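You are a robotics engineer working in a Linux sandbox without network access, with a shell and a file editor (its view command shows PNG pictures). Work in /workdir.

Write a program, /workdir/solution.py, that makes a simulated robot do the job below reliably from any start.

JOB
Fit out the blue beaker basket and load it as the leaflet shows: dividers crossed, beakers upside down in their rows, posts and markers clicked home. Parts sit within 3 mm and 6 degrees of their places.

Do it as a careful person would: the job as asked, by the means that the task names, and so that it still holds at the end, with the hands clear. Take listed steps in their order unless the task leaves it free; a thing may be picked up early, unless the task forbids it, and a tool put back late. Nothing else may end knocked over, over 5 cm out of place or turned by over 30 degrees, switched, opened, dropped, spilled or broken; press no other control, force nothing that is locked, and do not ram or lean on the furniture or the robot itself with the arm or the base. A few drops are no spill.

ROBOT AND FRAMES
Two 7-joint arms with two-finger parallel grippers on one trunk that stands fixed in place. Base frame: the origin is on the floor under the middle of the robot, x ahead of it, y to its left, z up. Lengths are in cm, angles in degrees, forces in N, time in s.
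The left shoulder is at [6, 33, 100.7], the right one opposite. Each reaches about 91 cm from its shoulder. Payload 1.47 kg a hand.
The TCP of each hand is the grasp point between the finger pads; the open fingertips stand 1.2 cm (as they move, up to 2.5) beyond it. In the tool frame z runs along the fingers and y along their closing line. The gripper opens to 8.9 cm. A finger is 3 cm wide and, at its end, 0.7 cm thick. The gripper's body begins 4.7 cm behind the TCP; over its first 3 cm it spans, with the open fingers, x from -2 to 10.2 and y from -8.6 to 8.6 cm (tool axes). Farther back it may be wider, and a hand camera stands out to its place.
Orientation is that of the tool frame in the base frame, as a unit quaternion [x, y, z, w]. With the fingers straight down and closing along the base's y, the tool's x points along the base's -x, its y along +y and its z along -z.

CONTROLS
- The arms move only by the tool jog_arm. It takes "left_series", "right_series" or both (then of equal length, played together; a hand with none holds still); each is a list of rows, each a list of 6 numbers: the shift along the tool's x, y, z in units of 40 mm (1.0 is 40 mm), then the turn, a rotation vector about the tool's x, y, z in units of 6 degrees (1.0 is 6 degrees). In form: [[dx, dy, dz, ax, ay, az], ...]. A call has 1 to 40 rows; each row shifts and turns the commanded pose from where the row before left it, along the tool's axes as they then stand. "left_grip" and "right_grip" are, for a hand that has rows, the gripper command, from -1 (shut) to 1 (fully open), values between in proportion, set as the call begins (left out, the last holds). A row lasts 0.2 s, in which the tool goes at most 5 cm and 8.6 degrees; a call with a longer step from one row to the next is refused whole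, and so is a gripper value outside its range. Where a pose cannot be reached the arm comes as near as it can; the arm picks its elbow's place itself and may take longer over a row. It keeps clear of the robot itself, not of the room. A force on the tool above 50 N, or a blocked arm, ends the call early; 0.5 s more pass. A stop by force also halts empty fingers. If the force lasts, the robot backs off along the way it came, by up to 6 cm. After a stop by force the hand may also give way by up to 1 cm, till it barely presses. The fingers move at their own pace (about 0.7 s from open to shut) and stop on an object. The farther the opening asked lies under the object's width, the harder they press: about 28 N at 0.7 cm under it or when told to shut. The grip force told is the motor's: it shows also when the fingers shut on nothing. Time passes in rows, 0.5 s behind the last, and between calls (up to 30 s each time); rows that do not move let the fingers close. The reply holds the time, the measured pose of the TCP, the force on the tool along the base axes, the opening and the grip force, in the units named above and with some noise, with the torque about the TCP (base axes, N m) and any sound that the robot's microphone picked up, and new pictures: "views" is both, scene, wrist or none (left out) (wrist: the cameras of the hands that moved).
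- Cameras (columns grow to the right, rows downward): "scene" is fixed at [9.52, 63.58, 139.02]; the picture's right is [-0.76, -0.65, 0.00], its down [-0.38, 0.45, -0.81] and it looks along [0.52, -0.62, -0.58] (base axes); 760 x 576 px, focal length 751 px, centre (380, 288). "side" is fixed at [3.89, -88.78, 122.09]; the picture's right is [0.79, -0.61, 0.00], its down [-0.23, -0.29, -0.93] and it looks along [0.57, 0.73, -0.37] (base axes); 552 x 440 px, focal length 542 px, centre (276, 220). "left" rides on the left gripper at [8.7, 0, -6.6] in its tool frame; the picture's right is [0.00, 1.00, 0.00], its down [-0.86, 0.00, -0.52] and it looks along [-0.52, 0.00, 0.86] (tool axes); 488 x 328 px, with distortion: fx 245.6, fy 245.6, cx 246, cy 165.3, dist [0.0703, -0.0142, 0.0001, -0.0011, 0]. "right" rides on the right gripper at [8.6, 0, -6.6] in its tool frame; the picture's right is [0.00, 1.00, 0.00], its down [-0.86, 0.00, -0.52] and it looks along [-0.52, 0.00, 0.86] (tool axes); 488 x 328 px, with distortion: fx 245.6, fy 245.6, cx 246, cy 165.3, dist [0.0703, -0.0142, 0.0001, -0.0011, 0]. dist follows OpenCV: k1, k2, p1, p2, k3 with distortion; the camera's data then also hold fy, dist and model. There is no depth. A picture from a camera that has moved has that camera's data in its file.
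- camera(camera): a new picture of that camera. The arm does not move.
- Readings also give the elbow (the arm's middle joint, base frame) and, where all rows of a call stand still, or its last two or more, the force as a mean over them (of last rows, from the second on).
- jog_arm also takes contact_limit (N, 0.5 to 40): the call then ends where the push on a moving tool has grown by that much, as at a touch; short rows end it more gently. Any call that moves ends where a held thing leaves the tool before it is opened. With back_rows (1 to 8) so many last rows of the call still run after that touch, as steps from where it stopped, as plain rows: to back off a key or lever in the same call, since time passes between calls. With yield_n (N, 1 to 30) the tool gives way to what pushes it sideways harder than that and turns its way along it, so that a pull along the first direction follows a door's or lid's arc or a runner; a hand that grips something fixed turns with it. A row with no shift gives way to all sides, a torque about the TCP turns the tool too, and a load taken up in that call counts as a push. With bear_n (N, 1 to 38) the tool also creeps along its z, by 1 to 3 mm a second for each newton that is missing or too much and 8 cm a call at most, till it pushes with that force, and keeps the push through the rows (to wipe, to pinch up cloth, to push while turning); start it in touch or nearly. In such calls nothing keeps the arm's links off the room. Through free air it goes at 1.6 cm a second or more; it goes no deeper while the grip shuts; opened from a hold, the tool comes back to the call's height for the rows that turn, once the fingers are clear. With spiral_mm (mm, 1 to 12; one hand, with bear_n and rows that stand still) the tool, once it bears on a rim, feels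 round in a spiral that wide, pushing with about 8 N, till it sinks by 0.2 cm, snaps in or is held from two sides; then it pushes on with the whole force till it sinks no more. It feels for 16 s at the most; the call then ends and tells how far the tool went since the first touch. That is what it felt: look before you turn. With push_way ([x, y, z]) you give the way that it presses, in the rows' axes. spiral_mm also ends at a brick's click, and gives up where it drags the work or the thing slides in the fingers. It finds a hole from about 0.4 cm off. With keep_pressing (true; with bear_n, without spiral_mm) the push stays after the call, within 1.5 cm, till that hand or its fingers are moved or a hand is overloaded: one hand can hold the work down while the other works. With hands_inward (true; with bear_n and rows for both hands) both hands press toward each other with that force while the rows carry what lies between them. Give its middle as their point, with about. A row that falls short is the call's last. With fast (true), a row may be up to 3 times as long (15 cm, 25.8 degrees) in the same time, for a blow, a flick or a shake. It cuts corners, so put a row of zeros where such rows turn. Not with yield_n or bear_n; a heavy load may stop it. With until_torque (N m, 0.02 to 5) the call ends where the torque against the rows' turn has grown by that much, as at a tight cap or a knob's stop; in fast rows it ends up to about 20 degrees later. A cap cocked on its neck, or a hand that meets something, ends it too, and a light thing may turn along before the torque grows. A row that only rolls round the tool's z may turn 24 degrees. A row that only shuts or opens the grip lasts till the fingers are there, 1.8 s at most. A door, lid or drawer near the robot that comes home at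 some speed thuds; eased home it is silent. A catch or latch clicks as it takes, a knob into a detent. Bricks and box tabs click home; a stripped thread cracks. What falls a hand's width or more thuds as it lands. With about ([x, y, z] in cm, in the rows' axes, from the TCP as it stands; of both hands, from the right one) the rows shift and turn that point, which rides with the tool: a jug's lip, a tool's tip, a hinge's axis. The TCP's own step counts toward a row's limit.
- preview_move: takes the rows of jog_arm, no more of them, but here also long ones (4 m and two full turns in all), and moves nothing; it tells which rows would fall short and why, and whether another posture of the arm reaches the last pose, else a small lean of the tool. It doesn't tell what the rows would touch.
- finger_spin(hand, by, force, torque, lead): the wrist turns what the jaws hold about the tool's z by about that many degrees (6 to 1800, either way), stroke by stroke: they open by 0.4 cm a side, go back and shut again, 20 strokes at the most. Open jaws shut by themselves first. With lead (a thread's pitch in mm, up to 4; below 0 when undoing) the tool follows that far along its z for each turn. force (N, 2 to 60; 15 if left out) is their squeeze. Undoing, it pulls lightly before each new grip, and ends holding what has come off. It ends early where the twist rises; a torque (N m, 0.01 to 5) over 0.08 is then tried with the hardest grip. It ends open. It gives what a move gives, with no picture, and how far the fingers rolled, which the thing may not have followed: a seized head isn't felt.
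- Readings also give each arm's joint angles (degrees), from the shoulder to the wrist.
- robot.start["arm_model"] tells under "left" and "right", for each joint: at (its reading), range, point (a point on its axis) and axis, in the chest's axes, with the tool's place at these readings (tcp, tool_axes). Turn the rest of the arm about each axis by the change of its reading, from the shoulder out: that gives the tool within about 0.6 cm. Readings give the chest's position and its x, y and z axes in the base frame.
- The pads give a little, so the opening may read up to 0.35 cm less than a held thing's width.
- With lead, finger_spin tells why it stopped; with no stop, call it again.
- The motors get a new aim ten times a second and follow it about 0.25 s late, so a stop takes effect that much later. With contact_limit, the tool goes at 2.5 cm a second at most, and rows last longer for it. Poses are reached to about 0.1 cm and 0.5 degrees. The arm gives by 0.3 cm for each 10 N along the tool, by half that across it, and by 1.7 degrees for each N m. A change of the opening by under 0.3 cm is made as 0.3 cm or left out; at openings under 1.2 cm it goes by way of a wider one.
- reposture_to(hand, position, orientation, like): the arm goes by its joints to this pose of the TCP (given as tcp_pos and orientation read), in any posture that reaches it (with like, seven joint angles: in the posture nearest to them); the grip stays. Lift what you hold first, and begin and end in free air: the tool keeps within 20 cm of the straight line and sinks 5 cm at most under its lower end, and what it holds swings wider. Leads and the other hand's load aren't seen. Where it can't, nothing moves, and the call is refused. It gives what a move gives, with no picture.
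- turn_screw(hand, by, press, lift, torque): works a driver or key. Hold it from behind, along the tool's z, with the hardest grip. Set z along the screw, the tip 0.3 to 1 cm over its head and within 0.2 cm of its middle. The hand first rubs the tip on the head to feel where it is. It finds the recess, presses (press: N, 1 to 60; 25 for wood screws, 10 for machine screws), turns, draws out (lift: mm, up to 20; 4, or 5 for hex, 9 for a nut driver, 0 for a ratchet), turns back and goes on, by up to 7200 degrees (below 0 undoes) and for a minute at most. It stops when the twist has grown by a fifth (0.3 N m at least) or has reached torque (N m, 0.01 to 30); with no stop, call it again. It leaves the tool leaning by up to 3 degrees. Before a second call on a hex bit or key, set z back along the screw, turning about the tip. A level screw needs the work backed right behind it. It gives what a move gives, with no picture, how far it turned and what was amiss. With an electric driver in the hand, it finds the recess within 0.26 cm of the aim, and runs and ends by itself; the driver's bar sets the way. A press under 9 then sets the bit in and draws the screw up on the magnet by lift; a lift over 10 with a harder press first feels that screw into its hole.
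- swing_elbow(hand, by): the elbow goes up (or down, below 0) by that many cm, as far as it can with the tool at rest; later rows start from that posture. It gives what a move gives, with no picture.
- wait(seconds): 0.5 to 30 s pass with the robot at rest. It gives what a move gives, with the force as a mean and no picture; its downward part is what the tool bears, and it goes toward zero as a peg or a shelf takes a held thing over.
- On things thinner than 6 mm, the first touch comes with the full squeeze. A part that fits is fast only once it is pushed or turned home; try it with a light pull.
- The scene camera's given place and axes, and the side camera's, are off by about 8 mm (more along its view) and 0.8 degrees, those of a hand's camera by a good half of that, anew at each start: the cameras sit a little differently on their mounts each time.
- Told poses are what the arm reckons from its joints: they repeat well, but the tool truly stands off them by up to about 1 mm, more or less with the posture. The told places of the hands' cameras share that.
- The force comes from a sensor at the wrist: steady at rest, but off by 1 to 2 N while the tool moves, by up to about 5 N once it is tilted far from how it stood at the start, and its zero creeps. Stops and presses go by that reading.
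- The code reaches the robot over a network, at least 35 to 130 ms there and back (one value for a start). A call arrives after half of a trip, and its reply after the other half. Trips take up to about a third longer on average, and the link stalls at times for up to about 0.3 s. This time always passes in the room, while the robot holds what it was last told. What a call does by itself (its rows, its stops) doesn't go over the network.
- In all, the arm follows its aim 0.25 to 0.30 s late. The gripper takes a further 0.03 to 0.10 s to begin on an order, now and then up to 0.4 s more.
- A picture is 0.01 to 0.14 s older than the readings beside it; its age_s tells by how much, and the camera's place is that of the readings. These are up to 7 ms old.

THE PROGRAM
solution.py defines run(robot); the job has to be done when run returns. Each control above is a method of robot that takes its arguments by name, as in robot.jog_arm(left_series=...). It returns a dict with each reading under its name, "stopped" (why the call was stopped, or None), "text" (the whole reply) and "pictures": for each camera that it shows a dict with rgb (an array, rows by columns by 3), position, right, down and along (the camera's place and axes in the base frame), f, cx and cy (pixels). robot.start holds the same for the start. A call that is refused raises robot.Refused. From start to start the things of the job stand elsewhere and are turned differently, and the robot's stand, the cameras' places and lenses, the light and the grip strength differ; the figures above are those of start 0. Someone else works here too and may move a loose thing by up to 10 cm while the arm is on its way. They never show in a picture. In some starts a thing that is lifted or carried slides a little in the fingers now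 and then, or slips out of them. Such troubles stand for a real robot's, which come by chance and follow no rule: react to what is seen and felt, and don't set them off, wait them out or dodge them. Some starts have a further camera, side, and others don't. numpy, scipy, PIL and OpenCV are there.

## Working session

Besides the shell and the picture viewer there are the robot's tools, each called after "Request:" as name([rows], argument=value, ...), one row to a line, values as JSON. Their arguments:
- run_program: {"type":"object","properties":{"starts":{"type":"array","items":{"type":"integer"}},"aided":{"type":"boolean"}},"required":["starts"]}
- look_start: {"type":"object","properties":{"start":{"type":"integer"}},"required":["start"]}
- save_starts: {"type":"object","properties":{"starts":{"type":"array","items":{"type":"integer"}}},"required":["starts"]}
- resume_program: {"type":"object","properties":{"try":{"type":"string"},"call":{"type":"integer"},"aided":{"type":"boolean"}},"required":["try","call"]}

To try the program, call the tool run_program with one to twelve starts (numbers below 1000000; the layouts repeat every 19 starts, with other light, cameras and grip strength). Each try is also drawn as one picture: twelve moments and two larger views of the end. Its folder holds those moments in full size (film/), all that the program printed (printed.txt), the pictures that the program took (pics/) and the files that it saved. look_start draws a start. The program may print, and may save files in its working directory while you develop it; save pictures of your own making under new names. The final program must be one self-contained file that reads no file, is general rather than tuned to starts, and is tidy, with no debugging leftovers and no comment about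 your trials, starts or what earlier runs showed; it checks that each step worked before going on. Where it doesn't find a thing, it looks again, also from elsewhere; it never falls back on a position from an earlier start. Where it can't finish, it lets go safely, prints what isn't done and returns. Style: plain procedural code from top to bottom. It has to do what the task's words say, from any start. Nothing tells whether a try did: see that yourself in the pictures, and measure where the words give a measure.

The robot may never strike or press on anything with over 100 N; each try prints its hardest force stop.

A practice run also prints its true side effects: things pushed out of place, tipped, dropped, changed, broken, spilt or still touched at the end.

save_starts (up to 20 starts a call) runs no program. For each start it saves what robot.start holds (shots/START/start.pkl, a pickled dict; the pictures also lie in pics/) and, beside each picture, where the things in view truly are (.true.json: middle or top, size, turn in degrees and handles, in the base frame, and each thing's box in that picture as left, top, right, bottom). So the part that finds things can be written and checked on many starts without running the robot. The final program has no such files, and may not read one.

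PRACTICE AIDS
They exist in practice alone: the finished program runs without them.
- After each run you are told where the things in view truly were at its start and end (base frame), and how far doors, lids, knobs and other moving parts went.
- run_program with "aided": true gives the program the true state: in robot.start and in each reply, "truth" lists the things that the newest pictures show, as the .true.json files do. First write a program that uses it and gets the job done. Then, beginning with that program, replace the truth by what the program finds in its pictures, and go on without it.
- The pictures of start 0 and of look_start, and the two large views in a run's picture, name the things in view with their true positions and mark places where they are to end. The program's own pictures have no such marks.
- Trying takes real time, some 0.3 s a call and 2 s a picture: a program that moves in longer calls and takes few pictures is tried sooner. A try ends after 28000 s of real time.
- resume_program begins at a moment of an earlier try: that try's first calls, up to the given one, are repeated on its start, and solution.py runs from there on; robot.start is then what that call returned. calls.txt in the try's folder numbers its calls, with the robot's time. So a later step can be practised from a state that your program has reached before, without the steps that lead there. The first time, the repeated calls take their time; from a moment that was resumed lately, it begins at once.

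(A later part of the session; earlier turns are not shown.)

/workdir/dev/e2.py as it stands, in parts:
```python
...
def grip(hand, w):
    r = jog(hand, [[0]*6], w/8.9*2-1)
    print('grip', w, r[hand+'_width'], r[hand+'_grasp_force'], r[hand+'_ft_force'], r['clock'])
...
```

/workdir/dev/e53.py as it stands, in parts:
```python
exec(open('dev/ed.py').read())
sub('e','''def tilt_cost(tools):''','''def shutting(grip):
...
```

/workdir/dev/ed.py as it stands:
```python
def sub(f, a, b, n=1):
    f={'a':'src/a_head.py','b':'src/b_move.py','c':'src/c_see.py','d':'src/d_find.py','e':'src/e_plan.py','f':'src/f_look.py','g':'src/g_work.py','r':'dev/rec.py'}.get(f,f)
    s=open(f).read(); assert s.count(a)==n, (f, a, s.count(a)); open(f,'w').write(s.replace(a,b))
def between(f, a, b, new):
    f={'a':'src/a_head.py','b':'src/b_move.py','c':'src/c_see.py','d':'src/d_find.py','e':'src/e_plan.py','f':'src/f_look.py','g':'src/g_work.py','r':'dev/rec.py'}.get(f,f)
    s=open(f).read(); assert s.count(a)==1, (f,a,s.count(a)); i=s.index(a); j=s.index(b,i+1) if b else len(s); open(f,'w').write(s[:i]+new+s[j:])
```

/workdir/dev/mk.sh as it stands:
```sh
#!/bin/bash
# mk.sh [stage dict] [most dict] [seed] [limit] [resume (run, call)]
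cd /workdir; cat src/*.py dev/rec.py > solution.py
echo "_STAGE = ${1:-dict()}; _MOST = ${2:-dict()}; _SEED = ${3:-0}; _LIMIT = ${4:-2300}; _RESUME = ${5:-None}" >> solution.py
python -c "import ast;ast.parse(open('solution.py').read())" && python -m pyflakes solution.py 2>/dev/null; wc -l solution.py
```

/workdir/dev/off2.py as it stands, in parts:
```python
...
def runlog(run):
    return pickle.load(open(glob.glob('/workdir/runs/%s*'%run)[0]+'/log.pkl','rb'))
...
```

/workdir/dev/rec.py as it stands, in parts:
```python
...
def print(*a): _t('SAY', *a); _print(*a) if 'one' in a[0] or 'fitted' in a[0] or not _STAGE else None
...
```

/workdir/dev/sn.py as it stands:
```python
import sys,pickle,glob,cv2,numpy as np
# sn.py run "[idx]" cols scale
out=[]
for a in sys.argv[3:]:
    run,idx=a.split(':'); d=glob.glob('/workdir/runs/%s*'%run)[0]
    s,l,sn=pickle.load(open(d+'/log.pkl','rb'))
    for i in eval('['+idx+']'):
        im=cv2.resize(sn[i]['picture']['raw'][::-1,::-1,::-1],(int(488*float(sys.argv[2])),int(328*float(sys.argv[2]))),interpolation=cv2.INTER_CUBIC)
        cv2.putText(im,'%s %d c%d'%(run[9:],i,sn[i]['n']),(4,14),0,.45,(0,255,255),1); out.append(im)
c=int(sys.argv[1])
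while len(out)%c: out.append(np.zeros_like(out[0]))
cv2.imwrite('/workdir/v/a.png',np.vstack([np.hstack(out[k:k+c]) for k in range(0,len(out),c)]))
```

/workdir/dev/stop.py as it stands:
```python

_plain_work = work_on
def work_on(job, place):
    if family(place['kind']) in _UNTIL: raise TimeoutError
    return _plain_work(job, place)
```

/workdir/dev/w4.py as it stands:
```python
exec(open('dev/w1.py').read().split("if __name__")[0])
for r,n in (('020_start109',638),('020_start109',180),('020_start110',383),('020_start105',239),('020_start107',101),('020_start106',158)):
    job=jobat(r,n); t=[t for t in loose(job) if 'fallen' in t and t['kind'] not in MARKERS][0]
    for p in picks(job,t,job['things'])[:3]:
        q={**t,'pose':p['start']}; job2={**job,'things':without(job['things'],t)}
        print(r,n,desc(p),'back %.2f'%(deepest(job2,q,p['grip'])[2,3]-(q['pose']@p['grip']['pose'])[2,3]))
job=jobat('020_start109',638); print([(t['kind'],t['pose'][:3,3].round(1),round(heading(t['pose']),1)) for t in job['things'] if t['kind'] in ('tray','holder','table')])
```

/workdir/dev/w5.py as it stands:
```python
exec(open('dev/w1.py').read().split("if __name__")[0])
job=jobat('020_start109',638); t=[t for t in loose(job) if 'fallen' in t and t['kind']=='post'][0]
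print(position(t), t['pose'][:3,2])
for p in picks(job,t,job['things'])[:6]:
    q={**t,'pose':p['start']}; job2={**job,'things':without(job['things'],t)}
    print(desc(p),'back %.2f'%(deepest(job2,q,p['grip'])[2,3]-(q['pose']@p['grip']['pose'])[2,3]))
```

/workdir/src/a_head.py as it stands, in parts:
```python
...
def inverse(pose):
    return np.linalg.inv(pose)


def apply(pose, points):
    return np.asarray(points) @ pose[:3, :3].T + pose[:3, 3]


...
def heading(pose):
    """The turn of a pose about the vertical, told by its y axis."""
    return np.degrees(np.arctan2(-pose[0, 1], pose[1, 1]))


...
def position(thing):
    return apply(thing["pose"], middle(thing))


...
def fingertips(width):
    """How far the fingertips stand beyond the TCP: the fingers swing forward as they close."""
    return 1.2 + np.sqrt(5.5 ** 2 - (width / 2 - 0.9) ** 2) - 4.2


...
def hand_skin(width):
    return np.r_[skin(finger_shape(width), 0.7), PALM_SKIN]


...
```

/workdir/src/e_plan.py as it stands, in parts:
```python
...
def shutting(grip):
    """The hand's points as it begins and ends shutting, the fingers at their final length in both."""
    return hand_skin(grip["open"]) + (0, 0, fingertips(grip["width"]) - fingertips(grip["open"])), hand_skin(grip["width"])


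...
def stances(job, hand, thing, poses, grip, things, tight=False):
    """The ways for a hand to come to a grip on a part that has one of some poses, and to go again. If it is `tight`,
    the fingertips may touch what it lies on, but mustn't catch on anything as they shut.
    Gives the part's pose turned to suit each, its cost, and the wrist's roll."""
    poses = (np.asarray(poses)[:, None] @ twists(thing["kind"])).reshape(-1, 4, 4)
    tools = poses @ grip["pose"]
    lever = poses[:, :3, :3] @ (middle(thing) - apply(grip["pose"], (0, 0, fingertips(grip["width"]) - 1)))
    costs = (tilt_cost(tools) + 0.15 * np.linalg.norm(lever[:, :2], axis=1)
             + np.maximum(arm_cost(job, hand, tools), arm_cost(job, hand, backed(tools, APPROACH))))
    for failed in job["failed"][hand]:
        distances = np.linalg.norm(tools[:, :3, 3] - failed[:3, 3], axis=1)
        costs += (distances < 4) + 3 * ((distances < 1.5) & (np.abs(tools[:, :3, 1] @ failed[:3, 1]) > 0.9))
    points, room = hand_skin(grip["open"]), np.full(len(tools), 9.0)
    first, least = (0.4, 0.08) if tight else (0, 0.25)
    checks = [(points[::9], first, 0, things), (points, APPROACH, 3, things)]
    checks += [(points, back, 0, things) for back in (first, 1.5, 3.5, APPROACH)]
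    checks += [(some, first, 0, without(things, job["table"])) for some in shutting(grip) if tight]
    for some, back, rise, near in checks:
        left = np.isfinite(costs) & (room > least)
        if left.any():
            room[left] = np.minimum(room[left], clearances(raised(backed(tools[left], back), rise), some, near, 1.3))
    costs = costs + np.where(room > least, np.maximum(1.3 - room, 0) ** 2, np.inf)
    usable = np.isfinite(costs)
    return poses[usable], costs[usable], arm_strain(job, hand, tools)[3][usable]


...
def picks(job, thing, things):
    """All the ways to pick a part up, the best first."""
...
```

```bash
cd /workdir && cat src/c_see.py src/d_find.py
```

```text
# ---------------------------------------------------------------- pictures

# Pictures are balanced so that the table has this colour. A kind's colours are a box in the space of
# log(red / green), log(blue / green) and log(brightness).
TABLE_RGB = (150.0, 170.0, 155.0)
COLOURS = {
    "basket": ((-1.0, 0.25, 3.0), (-0.2, 0.9, 5.2)),
    "red beaker": ((0.42, -0.25, 3.3), (2.0, 0.15, 5.2)),
    "white beaker": ((-0.06, -0.12, 4.8), (0.12, 0.03, 6.0)),
    "steel beaker": ((-0.2, -0.12, 3.7), (0.3, 0.25, 5.5)),
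    "white divider": ((-0.05, -0.45, 4.25), (0.14, 0.03, 6.0)),
    "yellow divider": ((0.07, -2.2, 3.8), (0.24, -0.55, 5.4)),
    "post": ((-0.1, -0.1, 3.0), (0.08, 0.1, 4.3)),
    "orange marker": ((0.33, -1.2, 3.0), (0.75, -0.33, 5.3)),
    "green marker": ((-1.3, -0.8, 2.7), (-0.38, -0.26, 5.1)),
    "table": ((-0.22, -0.16, 4.3), (-0.09, -0.03, 5.6)),
    "fingers": ((-0.15, -0.15, 2.3), (0.15, 0.15, 4.1)),
    "leaflet": ((-0.05, -0.2, 4.8), (0.15, 0.02, 6.0)),
    "rack": ((-0.07, -0.03, 4.4), (0.0, 0.03, 5.3)),
    "holder": ((-0.07, -0.03, 4.4), (0.0, 0.03, 5.3)),
    "tray": ((0.1, -0.18, 3.4), (0.2, -0.08, 4.5)),
}
FINEST = 13.0
SCENERY = ("table", "wall", "blanket")


def told_pose(shot):
    pose = shift(*shot["position"])
    pose[:3, :3] = Rotation.from_matrix(np.array([shot["right"], shot["down"], shot["along"]]).T).as_matrix()
    return pose


def new_picture(job, camera, shot):
    picture = {"camera": camera, "raw": cv2.GaussianBlur(shot["rgb"].astype(np.float32), (0, 0), 0.6),
               "focal": np.array([shot["f"], shot.get("fy", shot["f"])]), "centre": np.array([shot["cx"], shot["cy"]]),
               "dist": shot.get("dist", np.zeros(5)), "pose": told_pose(shot), "own": []}
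    if camera in HANDS:
        picture["tool"] = tool(job, camera)
        picture["own"] = [new_thing("fingers", picture["tool"], finger_shape(round(opening(job, camera), 1)))]
    develop(job, picture)
    return picture


def develop(job, picture):
    """Apply what is known of a picture's camera: its colour balance and its place on the hand."""
    picture["rgb"] = picture["raw"] * np.float32(job["balance"].get(picture["camera"], 1.0))
    if "tool" in picture:
        picture["pose"] = picture["tool"] @ job["mount"][picture["camera"]]


def snap(job, camera):
    reply = note(job, job["robot"].camera(camera=camera))
    return new_picture(job, camera, reply["pictures"][camera])


def flatten(points):
    """Points in a camera's frame, projected onto the plane at distance 1."""
    return points[..., :2] / np.where(points[..., 2:] > 1, points[..., 2:], 1e-3)


def colours(picture, flat, image="rgb"):
    """The colours at some projected points; NaN outside the picture."""
    k1, k2, p1, p2, k3 = picture["dist"]
    x, y = np.clip(flat.reshape(-1, 2), -1.3, 1.3).T
    r = x * x + y * y
    swell = 1 + r * (k1 + r * (k2 + r * k3))
    bent = np.c_[x * swell + 2 * p1 * x * y + p2 * (r + 2 * x * x), y * swell + p1 * (r + 2 * y * y) + 2 * p2 * x * y]
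    pixels = np.zeros((len(x) // 1000 + 1, 1000, 2), np.float32)
    pixels.reshape(-1, 2)[:len(x)] = bent * picture["focal"] + picture["centre"]
    found = cv2.remap(picture[image], pixels, None, cv2.INTER_LINEAR, borderValue=(np.nan,) * 3)
    return found.reshape(-1, 3)[:len(x)].reshape(flat.shape[:-1] + (3,))


def colours_at(picture, points, image="rgb"):
    return colours(picture, flatten(apply(inverse(picture["pose"]), points)), image)


def tint(rgb):
    red, green, blue = np.moveaxis(np.log(rgb + 10), -1, 0)
    return np.stack([red - green, blue - green, np.log(rgb.mean(-1) + 10)], -1)


def likeness(kind, rgb):
    """From 0 to 1, how well some colours suit a kind of thing."""
    low, high = COLOURS[kind]
    tints = tint(rgb)
    excess = np.maximum(np.maximum(low - tints, tints - high), 0) / (0.07, 0.07, 0.2)
    return np.nan_to_num(1 / (1 + (excess ** 2).sum(-1)))


def contrast(first, second):
    """From 0 to 1, how clearly two colours differ; a change of hue counts for more than a shadow."""
    step = (((tint(first) - tint(second)) * (2.0, 2.0, 1.0)) ** 2).sum(-1)
    return np.nan_to_num(step / (step + 0.04))


def hidden(points, picture, things, owners=None):
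    """Which points are covered by the camera's own fingers or by things. A solid doesn't cover what it owns."""
    covered = np.zeros(len(points), bool)
    eye = picture["pose"][:3, 3]
    for thing in things + picture["own"]:
        if thing["kind"] in SCENERY:
            continue
        margin = 0.15 if any(thing is own for own in picture["own"]) else 0.08
        to_local = inverse(thing["pose"])
        local, local_eye = apply(to_local, points), apply(to_local, eye)
        sight = unit(local - local_eye)
        for part in thing["shape"]:
            to_centre = (part["low"] + part["high"]) / 2 - local_eye
            radius = np.linalg.norm(part["high"] - part["low"]) / 2 + margin
            near = ~covered & (to_centre @ to_centre - (sight @ to_centre) ** 2 < radius ** 2)
            near = np.flatnonzero(near if owners is None else near & (owners != id(part)))
            if len(near):
                at_point = local[near] @ part["planes"][:, :3].T + part["planes"][:, 3] - margin
                at_eye = part["planes"][:, :3] @ local_eye + part["planes"][:, 3] - margin
                crossing = at_point / (at_point - at_eye + 1e-12)
                enters = np.where(at_point > 0, np.where(at_eye > 0, np.inf, crossing), 0).max(1)
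                leaves = np.where((at_point <= 0) & (at_eye > 0), crossing, 1).min(1)
                covered[near] = enters < leaves
    return covered


def silhouettes(edges, eyes):
    """Which edge samples lie on a solid's outline from which eye, and the outward normal there."""
    point, _, first, second = np.moveaxis(edges, 1, 0)
    facing_first = eyes @ first.T - (point * first).sum(1)
    facing_second = eyes @ second.T - (point * second).sum(1)
    eye, sample = np.nonzero(facing_first * facing_second < 0)
    outward = (np.abs(facing_second[eye, sample, None]) * first[sample]
               + np.abs(facing_first[eye, sample, None]) * second[sample])
    return eye, sample, unit(outward)


def outline(thing, picture, things):
    """The visible samples of a thing's outline: points, tangents and outward normals, in the base frame."""
    edges = np.concatenate([part["edges"] for part in thing["shape"]])
    owners = np.concatenate([np.full(len(part["edges"]), id(part)) for part in thing["shape"]])
    _, sample, outward = silhouettes(edges, apply(inverse(thing["pose"]), picture["pose"][:3, 3])[None])
    points = apply(thing["pose"], edges[sample, 0])
    seen = np.isfinite(colours_at(picture, points)[:, 0])
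    seen[seen] = ~hidden(points[seen], picture, without(things, thing))
    seen[seen] = ~hidden(points[seen], {**picture, "own": []}, [thing], owners[sample][seen])
    axes = thing["pose"][:3, :3].T
    return points[seen], edges[sample[seen], 1] @ axes, outward[seen] @ axes


def measure(thing, picture, things, reach):
    """Find the edge near each sample of a thing's outline. Gives the samples' points, their outward normals scaled
    to pixels per cm, how many pixels outward the edge lies, and how good an edge it is. Near things are read
    in coarser pixels, FINEST to a cm."""
    points, tangents, outward = outline(thing, picture, things)
    local = apply(inverse(picture["pose"]), points)
    flat, focal = flatten(local), np.minimum(picture["focal"][0], FINEST * local[:, 2])
    normal = (outward @ picture["pose"][:3, :3])[:, :2]
    scale = focal / (local[:, 2] * np.linalg.norm(normal, axis=1))
    along = flatten(local + 0.1 * tangents @ picture["pose"][:3, :3]) - flat
    steps = np.arange(-reach - 2, reach + 2.1, 0.5)
    line = flat[:, None] + (unit(normal) / focal[:, None])[:, None] * steps[:, None]
    profile = np.mean([colours(picture, line + k * along[:, None]) for k in (-1, 0, 1)], 0)
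    slope = np.nan_to_num(np.linalg.norm(profile[:, 4:] - profile[:, :-4], axis=2))
    before, peak, after = slope[:, 1:-3], slope[:, 2:-2], slope[:, 3:-1]
    inner, outer = profile[:, :-8], profile[:, 8:]
    good = (peak > before) * (peak >= after) * likeness(thing["kind"], inner) * contrast(inner, outer) * peak / (peak + 5)
    offsets = steps[4:-4] + 0.25 * (after - before) / np.maximum(2 * peak - before - after, 1e-6)
    best = np.arange(len(points)), (good / (1 + (steps[4:-4] / reach) ** 2 * 3)).argmax(1)
    return points, outward * scale[:, None], np.clip(offsets[best], -reach, reach), good[best]


def solve(rows, offsets, weights, spread, drift, width):
    """A robust least-squares step for some parameters, each held to its first value by its spread."""
    free = spread > 0
    rows, stiffness = rows[:, free], 1 / spread[free] ** 2
    step = np.zeros(free.sum())
    for _ in range(6):
        trust = weights / (1 + ((offsets - rows @ step) / width) ** 2) ** 2
        step = np.linalg.solve((rows.T * trust) @ rows + np.diag(stiffness),
                               (rows.T * trust) @ offsets - stiffness * drift[free])
    whole = np.zeros(len(spread))
    whole[free] = step
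    return whole


def leverage(frame, points, normals):
    """How the outline's offsets change with a shift and a turn (in degrees) along a frame's axes."""
    normals = normals @ frame[:3, :3]
    return np.c_[normals, np.radians(np.cross(apply(inverse(frame), points), normals))]


def fit(thing, pictures, things, spread, reaches=(5, 3, 2, 2), frame=None):
    """Move a thing until its outline lies on the pictures' edges. `spread` tells how far it may be expected to shift
    and turn along the axes of `frame` (the base's axes at its middle, if left out). Gives the quality of the match."""
    frame = shift(*apply(thing["pose"], middle(thing))) if frame is None else frame
    first, drift = thing["pose"], np.zeros(6)
    for reach in reaches:
        points, normals, offsets, good = map(np.concatenate, zip(*[measure(thing, p, things, reach) for p in pictures]))
        drift += solve(leverage(frame, points, normals), offsets, good, np.array(spread, float), drift, 0.45 * reach)
        thing["pose"] = frame @ nudge(drift) @ inverse(frame) @ first
    return quality(thing, pictures, things)


def quality(thing, pictures, things):
    """The share of a thing's visible outline that lies on a good edge."""
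    _, _, offsets, good = map(np.concatenate, zip(*[measure(thing, p, things, 2) for p in pictures]))
    return float((np.minimum(good / 0.5, 1) / (1 + (offsets / 1.2) ** 4)).sum() / (len(good) + 8))


def evidence(thing, poses, pictures, things, probe):
    """For each of many poses, how well the pictures show the thing there: its colour `probe` cm inside
    the outline, and another colour as far outside."""
    edges = np.concatenate([part["edges"] for part in thing["shape"]])
    edges = edges[np.random.default_rng(0).permutation(len(edges))[:300]]
    total, views = np.zeros(len(poses)), np.zeros(len(poses))
    centres = poses[:, :3, :3] @ middle(thing) + poses[:, :3, 3]
    for picture in pictures:
        seen = np.isfinite(colours_at(picture, centres)[:, 0])
        seen[seen] = ~hidden(centres[seen], picture, things)
        seen = np.flatnonzero(seen)
        for chunk in np.array_split(seen, len(seen) // 3000 + 1) if len(seen) else ():
            local = inverse(picture["pose"]) @ poses[chunk]
            eye, sample, outward = silhouettes(edges, -np.einsum("nij,ni->nj", local[:, :3, :3], local[:, :3, 3]))
            sparse = sample < len(edges) * 40 * len(chunk) / len(sample)
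            eye, sample, outward = eye[sparse], sample[sparse], outward[sparse]
            inner, outer = (colours(picture, flatten(np.einsum("nij,nj->ni", local[eye, :3, :3], edges[sample, 0] + k * outward)
                                                     + local[eye, :3, 3])) for k in (-probe, probe))
            value = likeness(thing["kind"], inner) * contrast(inner, outer)
            shown = np.bincount(eye, np.isfinite(inner[:, 0]), len(chunk)) / np.maximum(np.bincount(eye, None, len(chunk)), 1)
            total[chunk] += np.bincount(eye, value, len(chunk)) / np.maximum(np.bincount(eye, None, len(chunk)), 1)
            views[chunk] += shown
    return total / (views + 0.5)


def around(pose, half, step, turns=(0,), rises=(0,)):
    """Poses on a level grid about a pose, each turned about the vertical and raised in several ways."""
    line = np.arange(-round(half / step), round(half / step) + 1) * step
    shifts = np.array(list(itertools.product(line, line, rises)))
    poses = np.tile([turn("z", angle) @ pose for angle in turns], (len(shifts), 1, 1, 1))
    poses[:, :, :3, 3] = (pose[:3, 3] + shifts)[:, None]
    return poses.reshape(-1, 4, 4)


def peaks(poses, scores, apart, count):
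    """The best few of some poses, no two of them closer than `apart`."""
    scores, found = scores.copy(), []
    while len(found) < count and len(scores) and scores.max() > 0:
        found.append(poses[scores.argmax()])
        scores[np.linalg.norm(poses[:, :3, 3] - found[-1][:3, 3], axis=1) < apart] = 0
    return found


def best_pose(thing, poses, pictures, things, probe):
    return poses[evidence(thing, poses, pictures, things, probe).argmax()]


# ---------------------------------------------------------------- finding things

# How high above the table the parts wait, on their rack, tray or holder.
REST = {"divider": 0.6, "beaker": 0.4, "post": 0.6, "marker": 0.2}
STANDS = {"divider": "rack", "beaker": "tray", "post": "holder"}
VOXEL = 0.6
BASKET_BLOCK = new_thing("basket", None, [box((-WALL_OUT, WALL_OUT), (-WALL_OUT, WALL_OUT), (0, WALL_TOP))])


def rough_basket(pictures):
    """Where the basket stands, to about a centimetre, anywhere in front of the robot."""
    pose = best_pose(BASKET_BLOCK, around(shift(55, 0, 74), 30, 2.0, range(-20, 21, 10), (-3, 0, 3)), pictures, [], 1.5)
    return best_pose(BASKET_BLOCK, around(pose, 3, 0.75, range(-9, 10, 3), range(-3, 4)), pictures, [], 0.9)


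def basket_in(picture, guess):
    """The basket's pose as one picture alone shows it, and the quality of that match."""
    poses = around(guess, 3.0, 0.25, range(-4, 5, 2), (-1.5, -1, -0.5, 0, 0.5, 1, 1.5))
    scores = evidence(new_thing("basket", guess), poses, [picture], [], 0.2)
    tries = [new_thing("basket", pose) for pose in [guess] + peaks(poses, scores, 0.9, 6)]
    marks = [fit(basket, [picture], [], (1, 1, 1, 1, 1, 2), (4, 3, 2, 2)) for basket in tries]
    return tries[np.argmax(marks)]["pose"], max(marks)


def balance_colours(job, basket, pictures):
    """Scale each camera's colours so that the table in front of the basket has its usual colour."""
    strip = apply(basket, list(itertools.product((-19, -18, -17, -16), (-11, -10, -4, -2, 0, 2, 4, 10, 11), (0,))))
    for camera in {picture["camera"] for picture in pictures}:
        seen = np.concatenate([colours_at(p, strip, "raw") for p in pictures if p["camera"] == camera])
        if np.isfinite(seen[:, 0]).sum() > 8:
< truncated lines 286-294 >
...             for thick, zs in ((0.76, (-0.6, 0.98)), (0.88, (-2.2, -0.6)))])
    views = [{**picture, "pose": job["mount"][hand], "own": []} for picture in pictures]
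    poses = around(np.eye(4), 1.4, 0.2, (0,), np.arange(-1.8, 1.9, 0.2))
    tries = [{**tips, "pose": pose} for pose in peaks(poses, evidence(tips, poses, views, [], 0.2), 0.7, 6)]
    marks = [fit(trial, views, [], (1, 1, 1, 0, 0, 0), (4, 3, 2, 2)) for trial in tries]
    if max(marks, default=0) < 0.55:
        return False
    job["mount"][hand] = inverse(tries[np.argmax(marks)]["pose"]) @ job["mount"][hand]
    return True


def calibrate(job, sightings):
    """From the basket as it appears in pictures from several sides, find its true pose, and how each hand
    camera is turned about the fingertips. Also tells the worst mismatch, in standard errors."""
    first = shift(*sightings[0][1][:3, 3]) @ turn("z", heading(sightings[0][1]))

    def mismatch(x):
        basket = first @ nudge(np.r_[x[:3], 0, 0, x[3]])
        errors = [x[4:] / np.tile((0.03, 0.02, 0.03, 0.4, 0.4, 0.4), 2)]
        for picture, seen in sightings:
            step = nudge(x[4:].reshape(2, 6)[HANDS.index(picture["camera"])])
            corrected = picture["tool"] @ step @ inverse(picture["tool"]) @ seen
            errors.append(as_step(inverse(basket) @ corrected) / (0.06, 0.06, 0.06, 0.12, 0.12, 0.1))
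        return np.concatenate(errors)

    x = least_squares(mismatch, np.zeros(16), loss="soft_l1", f_scale=2.0).x
    for hand, step in zip(HANDS, x[4:].reshape(2, 6)):
        job["mount"][hand] = nudge(step) @ job["mount"][hand]
    return first @ nudge(np.r_[x[:3], 0, 0, x[3]]), np.abs(mismatch(x)[12:]).max()


def find_scenery(basket, pictures):
    """The table, the wall behind it and the leaflet, each looked for where it belongs beside the basket."""
    level = shift(*basket["pose"][:3, 3])
    table = new_thing("table", level @ shift(-22, 44, 0))
    fit(table, pictures, [basket], (3, 3, 0, 0, 0, 2), (20, 12, 6, 3, 2))
    page = new_thing("leaflet", table["pose"] @ shift(25, -59.5, 0), LEAFLET_PAGE)
    page["pose"] = best_pose(page, around(page["pose"], 8, 1.0, (-6, -3, 0, 3, 6)), pictures, [], 0.9)
    fit(page, pictures, [basket], (2, 2, 0, 0, 0, 2), (8, 5, 3, 2))
    return [table, new_thing("wall", table["pose"]), new_thing("leaflet", page["pose"])]


def on_table(job, step, rise):
    """Upright poses all over the table, at some height above it."""
    centre = job["table"]["pose"] @ shift(TABLE_DEPTH / 2, -TABLE_LENGTH / 2, rise)
    poses = around(centre, TABLE_LENGTH / 2, step)
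    return poses[np.abs(apply(inverse(centre), poses[:, :3, 3])[:, 0]) < TABLE_DEPTH / 2]


def stand_under(parts):
    """The rack, tray or holder on which some parts wait in their rows."""
    feet = np.array([part["pose"][:3, 3] for part in parts])
    steps = (feet[:, None] - feet) @ (1, 1j, 0)
    yaw = np.degrees(np.angle((steps[np.abs(steps) < 10] ** 4).sum())) / 4
    return new_thing(STANDS[family(parts[0]["kind"])], shift(*feet.mean(0)) @ turn("z", yaw))


def body_likeness(thing, pictures, things, image="rgb"):
    """How much of a thing's visible surface has its colour, or is rated high for it."""
    points = apply(thing["pose"], body_points(thing, 200))
    others = without(things, thing)
    seen = np.concatenate([colours_at(picture, points[~hidden(points, picture, others)], image) for picture in pictures])
    seen = seen[np.isfinite(seen[:, 0])]
    return float((likeness(thing["kind"], seen) if image == "rgb" else seen[:, 0]).sum() / (len(seen) + 5))


def search_upright(job, kind, pictures, count, least, witnesses=0):
    """Look all over the table for parts of a kind that stand upright and aren't known yet. Up to `count` of them
    join the known things, if their mark is `least` or more and so many pictures, each by itself, bear them out."""
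    step, turning = (0.8, 5.0) if kind in DIVIDERS else (1.0, 0.0) if kind in BEAKERS else (0.5, 0.0)
    model = new_thing(kind, None, SHAPES[kind][:1])
    poses = on_table(job, step, REST[family(kind)])
    solids = [thing for thing in job["things"] if thing["kind"] not in SCENERY + tuple(STANDS.values())]
    high = poses[:, :3, 3] + (0, 0, 0.8 * HEIGHT[kind])
    suits = np.array([likeness(kind, colours_at(picture, high)) for picture in pictures])
    poses = poses[(suits.max(0) > 0.7) & (gaps(poses[:, :3, 3] + (0, 0, 0.8), solids) > (2.0 if turning else 0.5))]
    if turning:
        poses = (poses[:, None] @ [turn("z", angle) for angle in np.arange(0, 180, turning)]).reshape(-1, 4, 4)
        for reach in (-10, 10):
            high = (poses @ (reach, 0, 0.8 * HEIGHT[kind], 1))[:, :3]
            poses = poses[np.max([likeness(kind, colours_at(picture, high)) for picture in pictures], 0) > 0.7]
    scores = evidence(model, poses, pictures, job["things"], 0.75 * step)
    tries = []
    for pose in peaks(poses, scores, 2.0, 2 * count + 4):
        near = around(pose, step, step / 3, np.unique((-0.4 * turning, 0, 0.4 * turning)))
        thing = {**model, "pose": best_pose(model, near, pictures, job["things"], 0.3)}
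        match = fit(thing, pictures, job["things"], (1, 1, 0.3 if kind in MARKERS else 0.05, 0, 0, turning))
        if sum(quality(thing, [picture], job["things"]) > 0.5 for picture in pictures) >= witnesses:
            tries.append((match * body_likeness(thing, pictures, job["things"]), thing))
    found = []
    for mark, thing in sorted(tries, key=lambda pair: -pair[0]):
        inside = apply(thing["pose"], skin(thing["shape"]) * (0.9, 0.5, 0.8) + (0, 0, 0.8))
        if len(found) < count and mark > least and gaps(inside, solids + found).min() > (1.0 if turning else 0.0):
            found.append(new_thing(kind, thing["pose"]))
    job["things"] += found
    return found


def rate_pixels(job, kind, picture):
    """Rate each pixel of a picture by how well it suits a kind of part; lower where a known thing explains it."""
    rows, columns = picture["rgb"].shape[:2]
    pixels = np.stack(np.meshgrid(np.arange(1.0, columns, 3), np.arange(1.0, rows, 3)), -1)
    lens = np.c_[np.diag(np.r_[picture["focal"], 0])[:, :2], np.r_[picture["centre"], 1]]
    flat = cv2.undistortPoints(pixels.reshape(-1, 1, 2), lens, np.array(picture["dist"], float))[:, 0]
    rays, eye = np.c_[flat, np.ones(len(flat))] @ picture["pose"][:3, :3].T, picture["pose"][:3, 3]
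    ends = eye + rays * (job["level"] - eye[2]) / np.minimum(rays[:, 2:], -0.1)

    def spread(mask):
        mask = cv2.dilate(mask.reshape(pixels.shape[:2]).astype(np.float32), np.ones((2, 2)))
        return cv2.resize(mask, (columns, rows))

    off_table = spread(gaps(ends - (0, 0, 1), [job["table"]]) > 0)
    explained = np.maximum(likeness("table", picture["rgb"]), off_table)
    for known in {thing["kind"] for thing in job["things"]} - set(SCENERY):
        covered = hidden(ends, {**picture, "own": []}, [thing for thing in job["things"] if thing["kind"] == known])
        explained = np.maximum(explained, spread(covered) * likeness(known, picture["rgb"]))
    picture["rating"] = np.dstack([likeness(kind, picture["rgb"]) * (1 - 0.6 * explained)] * 3).astype(np.float32)


def rate_space(job, pictures, near, radius):
    """A grid of points over the table, and for each how well the pictures that show it agree on a high rating.
    Points that are far from `near` count for less, and those inside known things count against."""
    axes = np.arange(-1.5, TABLE_DEPTH + 2, VOXEL), np.arange(-TABLE_LENGTH - 1.5, 2, VOXEL), np.arange(-0.9, 19, VOXEL)
    grid = apply(job["table"]["pose"], np.stack(np.meshgrid(*axes, indexing="ij"), -1))
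    points = grid.reshape(-1, 3)
    nearness = 1 / (1 + (np.linalg.norm(points[:, :2] - near[:2], axis=1) / radius) ** 6)
    close = np.flatnonzero(nearness > 0.1)
    ratings = np.array([colours_at(picture, points[close], "rating")[:, 0] for picture in pictures])
    likely = (ratings > 0.5).sum(0) > 1
    shown = np.array([np.isfinite(rating[likely]) & ~hidden(points[close[likely]], picture, job["things"])
                      for rating, picture in zip(ratings, pictures)])
    votes = np.zeros(len(points))
    votes[close[likely]] = ((np.nansum(ratings[:, likely] * shown, 0) + 0.3) / (shown.sum(0) + 1)) ** 2
    votes[close[gaps(points[close], job["things"], 0.1) < -0.35]] = -1
    return grid, (votes * nearness).reshape(grid.shape[:-1])


def jostle(poses, centre, count, distance, angle, chance):
    """Some poses, and for each several more that are shifted and turned a little about the part's middle."""
    steps = nudge(chance.normal(size=(count * len(poses), 6)) * np.r_[[distance] * 3, angle])
    return np.r_[poses, np.repeat(poses, count, 0) @ shift(*centre) @ steps @ shift(*-centre)]


def best_of_each_spot(poses, centre, scores, each, count):
    """The best poses, but only a few of those that put the part's middle at about the same spot."""
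    order = np.argsort(-scores)
    spots = np.unique(np.round(apply_each(poses[order], centre[None])[:, 0] / 2.5), axis=0, return_inverse=True)[1].ravel()
    by_spot = np.argsort(spots, kind="stable")
    rank = np.empty(len(spots), int)
    rank[by_spot] = np.arange(len(spots)) - np.searchsorted(spots[by_spot], spots[by_spot])
    return poses[order[rank < each][:count]]


def search_fallen(job, kind, pictures, near, radius):
    """Look for a part that may lie in any way: first where its colour fills enough space, then where its
    outline shows. Gives the candidates, each with a mark, the best first."""
    model, chance = new_thing(kind, None), job["chance"]
    body, centre = body_points(model, 40), middle(model)
    angles = np.array((12.0, 3.0, 3.0) if kind in DIVIDERS else (9.0, 9.0, 0.0))
    for picture in pictures:
        rate_pixels(job, kind, picture)
    grid, votes = rate_space(job, pictures, near, radius)
    to_grid = np.diag([1 / VOXEL] * 3 + [1]) @ inverse(shift(*grid[0, 0, 0]) @ turn("z", heading(job["table"]["pose"])))

    def filling(poses):
        cells = np.clip(np.round(apply_each(to_grid @ poses, body)).astype(int), 0, np.array(votes.shape) - 1)
        return votes[cells[..., 0], cells[..., 1], cells[..., 2]].mean(1)

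    weights = np.maximum(votes, 1e-3).ravel() ** 3
    poses = np.tile(np.eye(4), (60000, 1, 1))
    poses[:, :3, :3] = Rotation.random(len(poses), chance).as_matrix()
    poses[:, :3, 3] = (chance.choice(grid.reshape(-1, 3), len(poses), p=weights / weights.sum())
                       - np.einsum("nij,nj->ni", poses[:, :3, :3], chance.choice(body, len(poses))))
    for size in (2.0, 1.3, 0.8):
        poses = jostle(best_of_each_spot(poses, centre, filling(poses), 60, 3000), centre, 10, 0.5 * size, angles * size, chance)
    poses = best_of_each_spot(poses, centre, filling(poses), 150, 3000)
    for probe, each, count in ((0.6, 15, 120), (0.45, 10, 70), (0.3, 6, 40), (0.25, 3, 0)):
        scores = evidence(model, poses, pictures, job["things"], probe) * np.clip(filling(poses) + 0.3, 0, 0.8)
        poses = best_of_each_spot(poses, centre, scores, each, count or 8)
        poses = jostle(poses, centre, 12, 0.7 * probe, angles * probe * 1.5, chance) if count else poses
    tries = []
    for pose, flip in itertools.product(poses, (np.eye(4), upside_down(kind))):
        thing = new_thing(kind, pose @ flip)
        match = fit(thing, pictures, job["things"], np.r_[1, 1, 1, angles], (6, 4, 3, 2, 2), thing["pose"] @ shift(*centre))
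        if gaps(apply(thing["pose"], body), job["things"]).min() > -0.5:
            tries.append((match * body_likeness(thing, pictures, job["things"], "rating"), thing))
    return sorted(tries, key=lambda pair: -pair[0])


def slots_shown(divider, pictures, things):
    """How clearly some pictures show a divider's slots where its pose has them; below 0 if they show none."""
    heights = (3.6, 4.2, 4.8) if divider["kind"] == "white divider" else (0.6, 1.2, 1.8)
    spots = np.array(list(itertools.product((-GROOVE, GROOVE), (-0.25, 0.25), heights)))
    lines = apply(divider["pose"], spots[:, None] + np.outer((-0.75, 0.75, -0.3, -0.15, 0, 0.15, 0.3), (1, 0, 0)))
    total = 0.0
    for picture in pictures:
        seen = colours_at(picture, lines)
        shown = ~hidden(lines.reshape(-1, 3), picture, things + [divider]).reshape(len(lines), -1).any(1)
        ridge = np.minimum(contrast(seen[:, 2:], seen[:, :1]), contrast(seen[:, 2:], seen[:, 1:2])).max(1)
        total += (np.sqrt(ridge) - 0.3)[shown & np.isfinite(seen).all((1, 2))].sum()
    return total


def hole_shown(marker, picture, things):
    """Above 0 if the marker's end that faces a camera is dark in its middle, or plain, just as its pose has it."""
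    facing = unit(apply(inverse(marker["pose"]), picture["pose"][:3, 3]) - middle(marker))[2]
    circle = np.array([(np.cos(angle), np.sin(angle), 0) for angle in np.arange(12) * np.pi / 6])
    points = apply(marker["pose"], np.r_[0.2 * circle, 0.68 * circle] + (0, 0, HEIGHT[marker["kind"]] * (facing > 0)))
    seen = colours_at(picture, points).mean(1)
    if not np.isfinite(seen).all() or hidden(points, picture, things).any():
        return 0.0
    darkness = np.clip(1 - np.median(seen[:12]) / np.median(seen[12:]), 0.08, 0.45)
    return (0.16 - darkness) * np.sign(facing) * np.clip(4 * abs(facing) - 0.4, 0, 1)


def marker_mark(marker, pose, pictures, things):
    """How well some close pictures, each by itself, show a marker turned as in a pose."""
    marks = []
    for picture in pictures:
        trial = {**marker, "pose": pose}
        marks.append(fit(trial, [picture], things, (0.15, 0.15, 0.1, 0, 0, 0), (4, 2)) + hole_shown(trial, picture, things))
    return np.mean(marks)


def settle(thing, pictures, things):
    """The outline of a divider or a marker leaves open which way it lies: its openings tell that. A marker may stand
    on either end, lie in any direction or, less likely, be propped up on something."""
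    if thing["kind"] in DIVIDERS:
        poses = [thing["pose"], thing["pose"] @ upside_down(thing["kind"])]
        thing["pose"] = max(poses, key=lambda pose: slots_shown({**thing, "pose": pose}, pictures, things))
    elif thing["kind"] in MARKERS:
        ways = [(0, 0), (180, 0), *itertools.product((90,), range(0, 360, 15)), *itertools.product((25, 55, 125, 155), range(0, 360, 30))]
        poses = [shift(*position(thing)) @ turn("z", yaw) @ turn("y", tip) @ shift(*-middle(thing)) for tip, yaw in ways]
        propped = np.array([tip % 90 > 0 for tip, _ in ways])
        best = np.argmax([marker_mark(thing, pose, pictures, things) for pose in poses] - 0.06 * propped)
        thing["pose"] = poses[best]
        fit(thing, pictures, things, (0.3, 0.3, 0.3, 8 * propped[best], 8 * propped[best], 3), (4, 3, 2))


def showing(thing, pictures, things, least):
    """The pictures that show more than some samples of a thing's outline."""
    return [picture for picture in pictures if len(outline(thing, picture, things)[0]) > least]
```

```bash
cd /workdir && cat >> dev/w5.py <<'E'
tray=[x for x in job['things'] if x['kind']=='tray'][0]
print(tray['pose'][:3,3], heading(tray['pose']), apply(inverse(tray['pose']),position(t)))
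p=picks(job,t,job['things'])[0]
T=p['start']@p['grip']['pose']
for pts in shutting(p['grip']):
    P=apply(inverse(tray['pose'])@T,pts); P=P[P[:,2]<1.3]; print(P[np.argsort(P[:,2])][:12].round(2).tolist())
L=runlog('020_start109')
print([ (x['name'],x['centre'],x.get('size'),x.get('yaw')) for x in L[0]['truth']])
E
python dev/w5.py | tail -4; python dev/sn.py 2 1.5 020_start109:112,113,114,115
```

```text
[61.79 29.28 74.39] -0.9977984523729695 [-14.47   3.62   0.71]
[[-16.75, 3.17, 0.41], [-16.75, 2.81, 0.42], [-16.75, 2.45, 0.42], [-16.75, 2.1, 0.43], [-16.76, 1.38, 0.44], [-16.76, 1.03, 0.44], [-16.76, 0.67, 0.45], [-16.23, 2.54, 0.49], [-16.23, 1.92, 0.5], [-16.06, 3.17, 0.5], [-16.24, 1.29, 0.51], [-16.24, 0.67, 0.52]]
[[-16.11, 3.17, 0.5], [-16.11, 2.81, 0.5], [-16.11, 2.45, 0.51], [-16.11, 2.1, 0.51], [-16.11, 1.38, 0.52], [-16.11, 1.03, 0.53], [-16.11, 0.67, 0.53], [-15.41, 3.17, 0.59], [-15.42, 0.67, 0.63], [-15.42, 2.78, 0.64], [-15.43, 2.38, 0.69], [-15.43, 1.99, 0.74]]
[('beaker basket', [56.8, 0.0, 76.2], [28.7, 29.4, 4.5], -90.0), ('yellow divider', [52.0, -35.1, 77.3], [24.1, 0.3, 5.4], -79.0), ('white divider', [48.1, -35.8, 77.3], [24.1, 0.3, 5.4], -79.0), ('yellow divider', [44.2, -36.6, 77.3], [24.1, 0.3, 5.4], -79.0), ('white divider', [40.2, -37.3, 77.3], [24.1, 0.3, 5.4], -79.0), ('red beaker', [61.8, 29.2, 79.2], [6.2, 5.9, 9.5], 89.0), ('red beaker', [52.7, 37.9, 79.2], [6.2, 5.9, 9.5], 89.0), ('red beaker', [70.8, 20.5, 79.2], [6.2, 5.9, 9.5], 89.0), ('white beaker', [52.4, 20.9, 78.7], [6.2, 5.9, 8.5], 89.0), ('white beaker', [71.1, 37.5, 78.7], [6.2, 5.9, 8.5], 89.0), ('white beaker', [61.9, 37.7, 78.7], [6.2, 5.9, 8.5], 89.0), ('steel beaker', [71.0, 29.0, 78.2], [6.2, 5.9, 7.6], 89.0), ('steel beaker', [61.6, 20.7, 78.2], [6.2, 5.9, 7.6], 89.0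), ('steel beaker', [52.6, 29.4, 78.2], [6.2, 5.9, 7.6], 89.0), ('stacking post', [42.7, 39.5, 79.1], [1.9, 1.9, 9.0], 90.0), ('stacking post', [42.7, 35.3, 79.1], [1.9, 1.9, 9.0], 90.0)]
```

View /workdir/v/a.png

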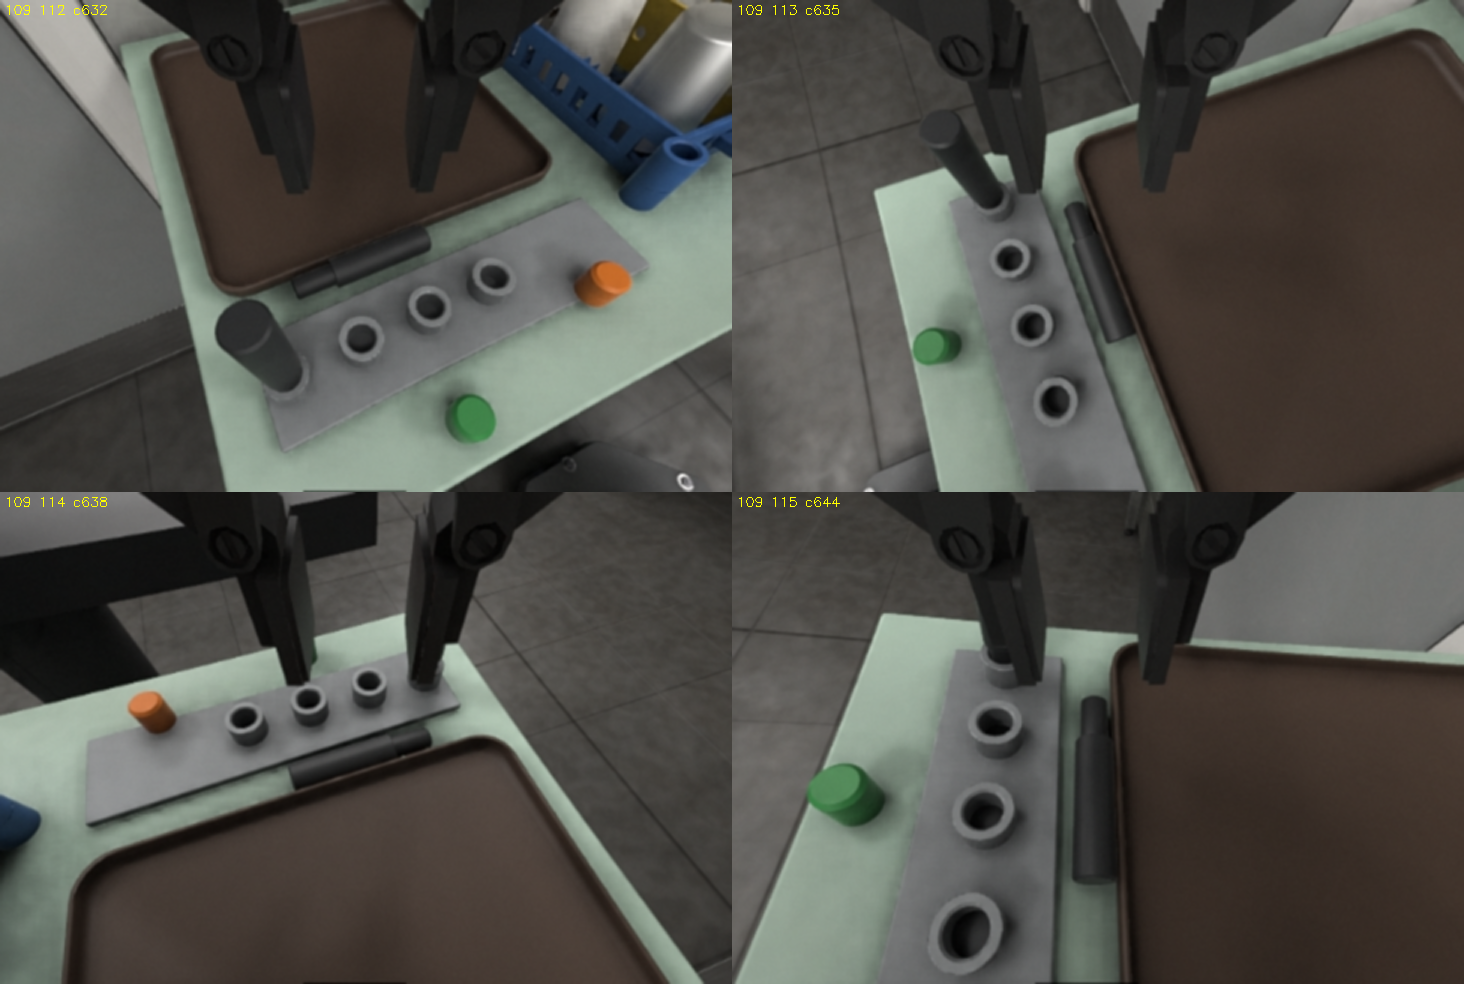

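```bash
cd /workdir && cp -r src old/src_026 && python - <<'E'
exec(open('dev/ed.py').read())
sub('e','''    """The hand's points as it begins and ends shutting, the fingers at their final length in both."""
    return hand_skin(grip["open"]) + (0, 0, fingertips(grip["width"]) - fingertips(grip["open"])), hand_skin(grip["width"])
''','''    """The hand's points as it begins to shut, and as it goes on to the end, with the fingers at their final length."""
    widths = grip["open"], round((grip["open"] + grip["width"]) / 2, 1), grip["width"]
    first, *later = (hand_skin(width) + (0, 0, fingertips(grip["width"]) - fingertips(width)) for width in widths)
    return first, np.concatenate(later)
''')
sub('e','''    """The ways for a hand to come to a grip on a part that has one of some poses, and to go again. If it is `tight`,
    the fingertips may touch what it lies on, but mustn't catch on anything as they shut.
    Gives the part's pose turned to suit each, its cost, and the wrist's roll."""''','''    """The ways for a hand to come to a grip on a part that has one of some poses, and to go again. If it is `tight`,
    the fingertips may touch what it lies on, but mustn't catch on anything as they shut. Gives the part's pose
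    turned to suit each way, its cost, and the wrist's roll."""''')
E
python dev/w5.py | head -8; python dev/w4.py | tail -20; cat dev/res.sh
```

```text
[47.39 33.15 75.1 ] [-0.02 -1.    0.02]
left tilt 7 yaw 88 w 1.9 cost 2.0(1.0) at [2.5 0.  6.2] tool [47.  31.5 77.6] back -0.10
left tilt 7 yaw -91 w 1.9 cost 2.0(1.0) at [-2.5  0.   6.2] tool [47.  31.5 77.6] back -0.10
left tilt 7 yaw 88 w 1.9 cost 2.1(1.3) at [2.5 0.  4.5] tool [47.1 33.2 77.6] back -0.05
left tilt 7 yaw -91 w 1.9 cost 2.1(1.3) at [-2.5  0.   4.5] tool [47.1 33.2 77.6] back -0.05
left tilt 7 yaw 88 w 1.9 cost 2.5(1.4) at [2.5 0.  2.8] tool [47.1 34.9 77.5] back -0.05
left tilt 7 yaw -91 w 1.9 cost 2.5(1.4) at [-2.5  0.   2.8] tool [47.1 34.9 77.5] back -0.05
[61.79 29.28 74.39] -0.9977984523729695 [-14.47   3.62   0.71]
020_start109 638 right tilt 16 yaw -79 w 5.2 cost 4.0(2.6) at [-3.5 -0.8  3. ] tool [ 44.3 -23.   77.1] back -0.14
020_start109 638 left tilt 16 yaw 100 w 5.2 cost 4.0(2.6) at [3.5 0.8 3. ] tool [ 44.3 -23.   77.1] back -0.14
020_start109 638 right tilt 16 yaw 100 w 5.2 cost 4.0(2.6) at [3.5 0.8 3. ] tool [ 44.3 -23.   77.1] back -0.14
020_start109 180 right tilt 14 yaw -76 w 5.2 cost 4.9(2.6) at [-7.  -0.8  3. ] tool [ 43.4 -19.6  76.8] back -0.15
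020_start109 180 left tilt 14 yaw 103 w 5.2 cost 4.9(2.6) at [7.  0.8 3. ] tool [ 43.4 -19.6  76.8] back -0.15
020_start109 180 right tilt 14 yaw 103 w 5.2 cost 4.9(2.6) at [7.  0.8 3. ] tool [ 43.4 -19.6  76.8] back -0.15
020_start110 383 left tilt 4 yaw -149 w 1.9 cost 0.5(0.3) at [1.4 0.  4.1] tool [40.3 46.4 77.6] back -0.15
020_start110 383 left tilt 4 yaw -149 w 1.9 cost 0.9(0.0) at [1.4 0.  5.8] tool [41.7 47.2 77.1] back -0.15
020_start110 383 left tilt 18 yaw -152 w 1.9 cost 0.9(0.3) at [1.4 0.  4.5] tool [40.8 46.4 77.6] back -0.15
020_start105 239 left tilt 0 yaw -78 w 5.4 cost 0.9(0.8) at [-0.   0.9  2.7] tool [ 46.  -20.7  77.5] back -0.15
020_start105 239 left tilt 0 yaw 101 w 5.4 cost 0.9(0.8) at [-0.  -0.9  2.7] tool [ 46.  -20.7  77.5] back -0.15
020_start105 239 left tilt 0 yaw -78 w 5.4 cost 1.3(1.3) at [-0.   1.7  2.7] tool [ 46.  -20.7  78.3] back -0.15
020_start107 101 right tilt 23 yaw -79 w 5.4 cost 3.8(1.3) at [-7.6 -1.6  2.7] tool [ 59.  -22.5  76.3] back -0.15
020_start107 101 left tilt 23 yaw -79 w 5.4 cost 3.8(1.3) at [-7.6 -1.6  2.7] tool [ 59.  -22.5  76.3] back -0.15
020_start107 101 right tilt 23 yaw 100 w 5.4 cost 3.8(1.3) at [7.6 1.6 2.7] tool [ 59.  -22.5  76.3] back -0.15
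020_start106 158 right tilt 6 yaw -104 w 5.2 cost 4.0(2.2) at [-10.    0.    2.7] tool [ 63.1 -22.9  77. ] back -0.15
020_start106 158 right tilt 6 yaw 75 w 5.2 cost 4.0(2.2) at [10.  -0.   2.7] tool [ 63.1 -22.9  77. ] back -0.15
020_start106 158 right tilt 34 yaw -103 w 5.4 cost 4.2(0.8) at [-9.7  0.8  2.7] tool [ 63.3 -23.3  77.7] back -0.13
[('table', array([35.3, 44. , 74. ]), np.float64(-0.1)), ('tray', array([61.8, 29.3, 74.4]), np.float64(-1.0)), ('holder', array([42.7, 33.2, 74.6]), np.float64(0.2))]
#!/bin/bash
# res.sh run call until
cd /workdir; dev/mk.sh "${4:-dict()}" "${5:-dict()}" ${6:-0} 2300 "('$1',$2)"; cat dev/stop.py >> solution.py; echo "_UNTIL=('$3',)" >> solution.py
```

```bash
cd /workdir && dev/res.sh 020_start109 638 marker; cat dev/stop.py
```

```text
2251 solution.py

_plain_work = work_on
def work_on(job, place):
    if family(place['kind']) in _UNTIL: raise TimeoutError
    return _plain_work(job, place)
```

Request:
resume_program(try="020_start109", call=638, aided=true)

```text
start 109: the program ran to its end; ended at 1802 s after 322 calls; force stops 0; side effects: corner post on the floor; picture: runs/027_start109/film.png
truly, at the start (base frame, cm): beaker basket middle [56.8, 0.0, 76.2], turned -90.0 degrees; yellow divider middle [52.0, -35.1, 77.3], turned -79.0 degrees; white divider middle [48.1, -35.8, 77.3], turned -79.0 degrees; yellow divider middle [44.2, -36.6, 77.3], turned -79.0 degrees; white divider middle [40.2, -37.3, 77.3], turned -79.0 degrees; red beaker middle [61.8, 29.2, 79.2], turned 89.0 degrees; red beaker middle [52.7, 37.9, 79.2], turned 89.0 degrees; red beaker middle [70.8, 20.5, 79.2], turned 89.0 degrees; white beaker middle [52.4, 20.9, 78.7], turned 89.0 degrees; white beaker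 middle [71.1, 37.5, 78.7], turned 89.0 degrees; white beaker middle [61.9, 37.7, 78.7], turned 89.0 degrees; steel beaker middle [71.0, 29.0, 78.2], turned 89.0 degrees; steel beaker middle [61.6, 20.7, 78.2], turned 89.0 degrees; steel beaker middle [52.6, 29.4, 78.2], turned 89.0 degrees; stacking post middle [42.7, 39.5, 79.1], turned 90.0 degrees; stacking post middle [42.7, 35.3, 79.1], turned 90.0 degrees
truly, at the end (base frame, cm): beaker basket middle [57.2, 0.2, 76.2], turned -90.0 degrees; yellow divider middle [57.5, 4.2, 77.2], turned 1.0 degrees; white divider middle [61.5, 0.2, 77.2], turned -90.0 degrees; yellow divider middle [57.5, -3.8, 77.2], turned 0.0 degrees; white divider middle [45.3, -26.5, 76.2], turned -78.0 degrees; red beaker middle [65.6, 0.4, 79.3], turned 59.0 degrees; red beaker middle [65.6, 8.4, 79.3], turned 59.0 degrees; red beaker middle [65.6, -7.8, 79.3], turned 74.0 degrees; white beaker middle [57.6, -7.8, 78.8], turned 70.0 degrees; white beaker middle [57.5, 8.3, 78.8], turned 59.0 degrees; white beaker middle [57.7, 0.3, 78.8], turned 50.0 degrees; steel beaker middle [49.4, 8.2, 78.3], turned 61.0 degrees; steel beaker middle [49.5, -7.9, 78.3], turned 55.0 degrees; steel beaker middle [49.5, 0.2, 78.3], turned 66.0 degrees; stacking post middle [44.5, -13.0, 80.5], turned 31.0 degrees; stacking post middle [42.5, 35.0, 1.0], turned 94.0 degrees
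post: not where it was seen
post: out of reach
post: not where it was seen
post: out of reach
halted
cpu 81 real 504 pics 66
```

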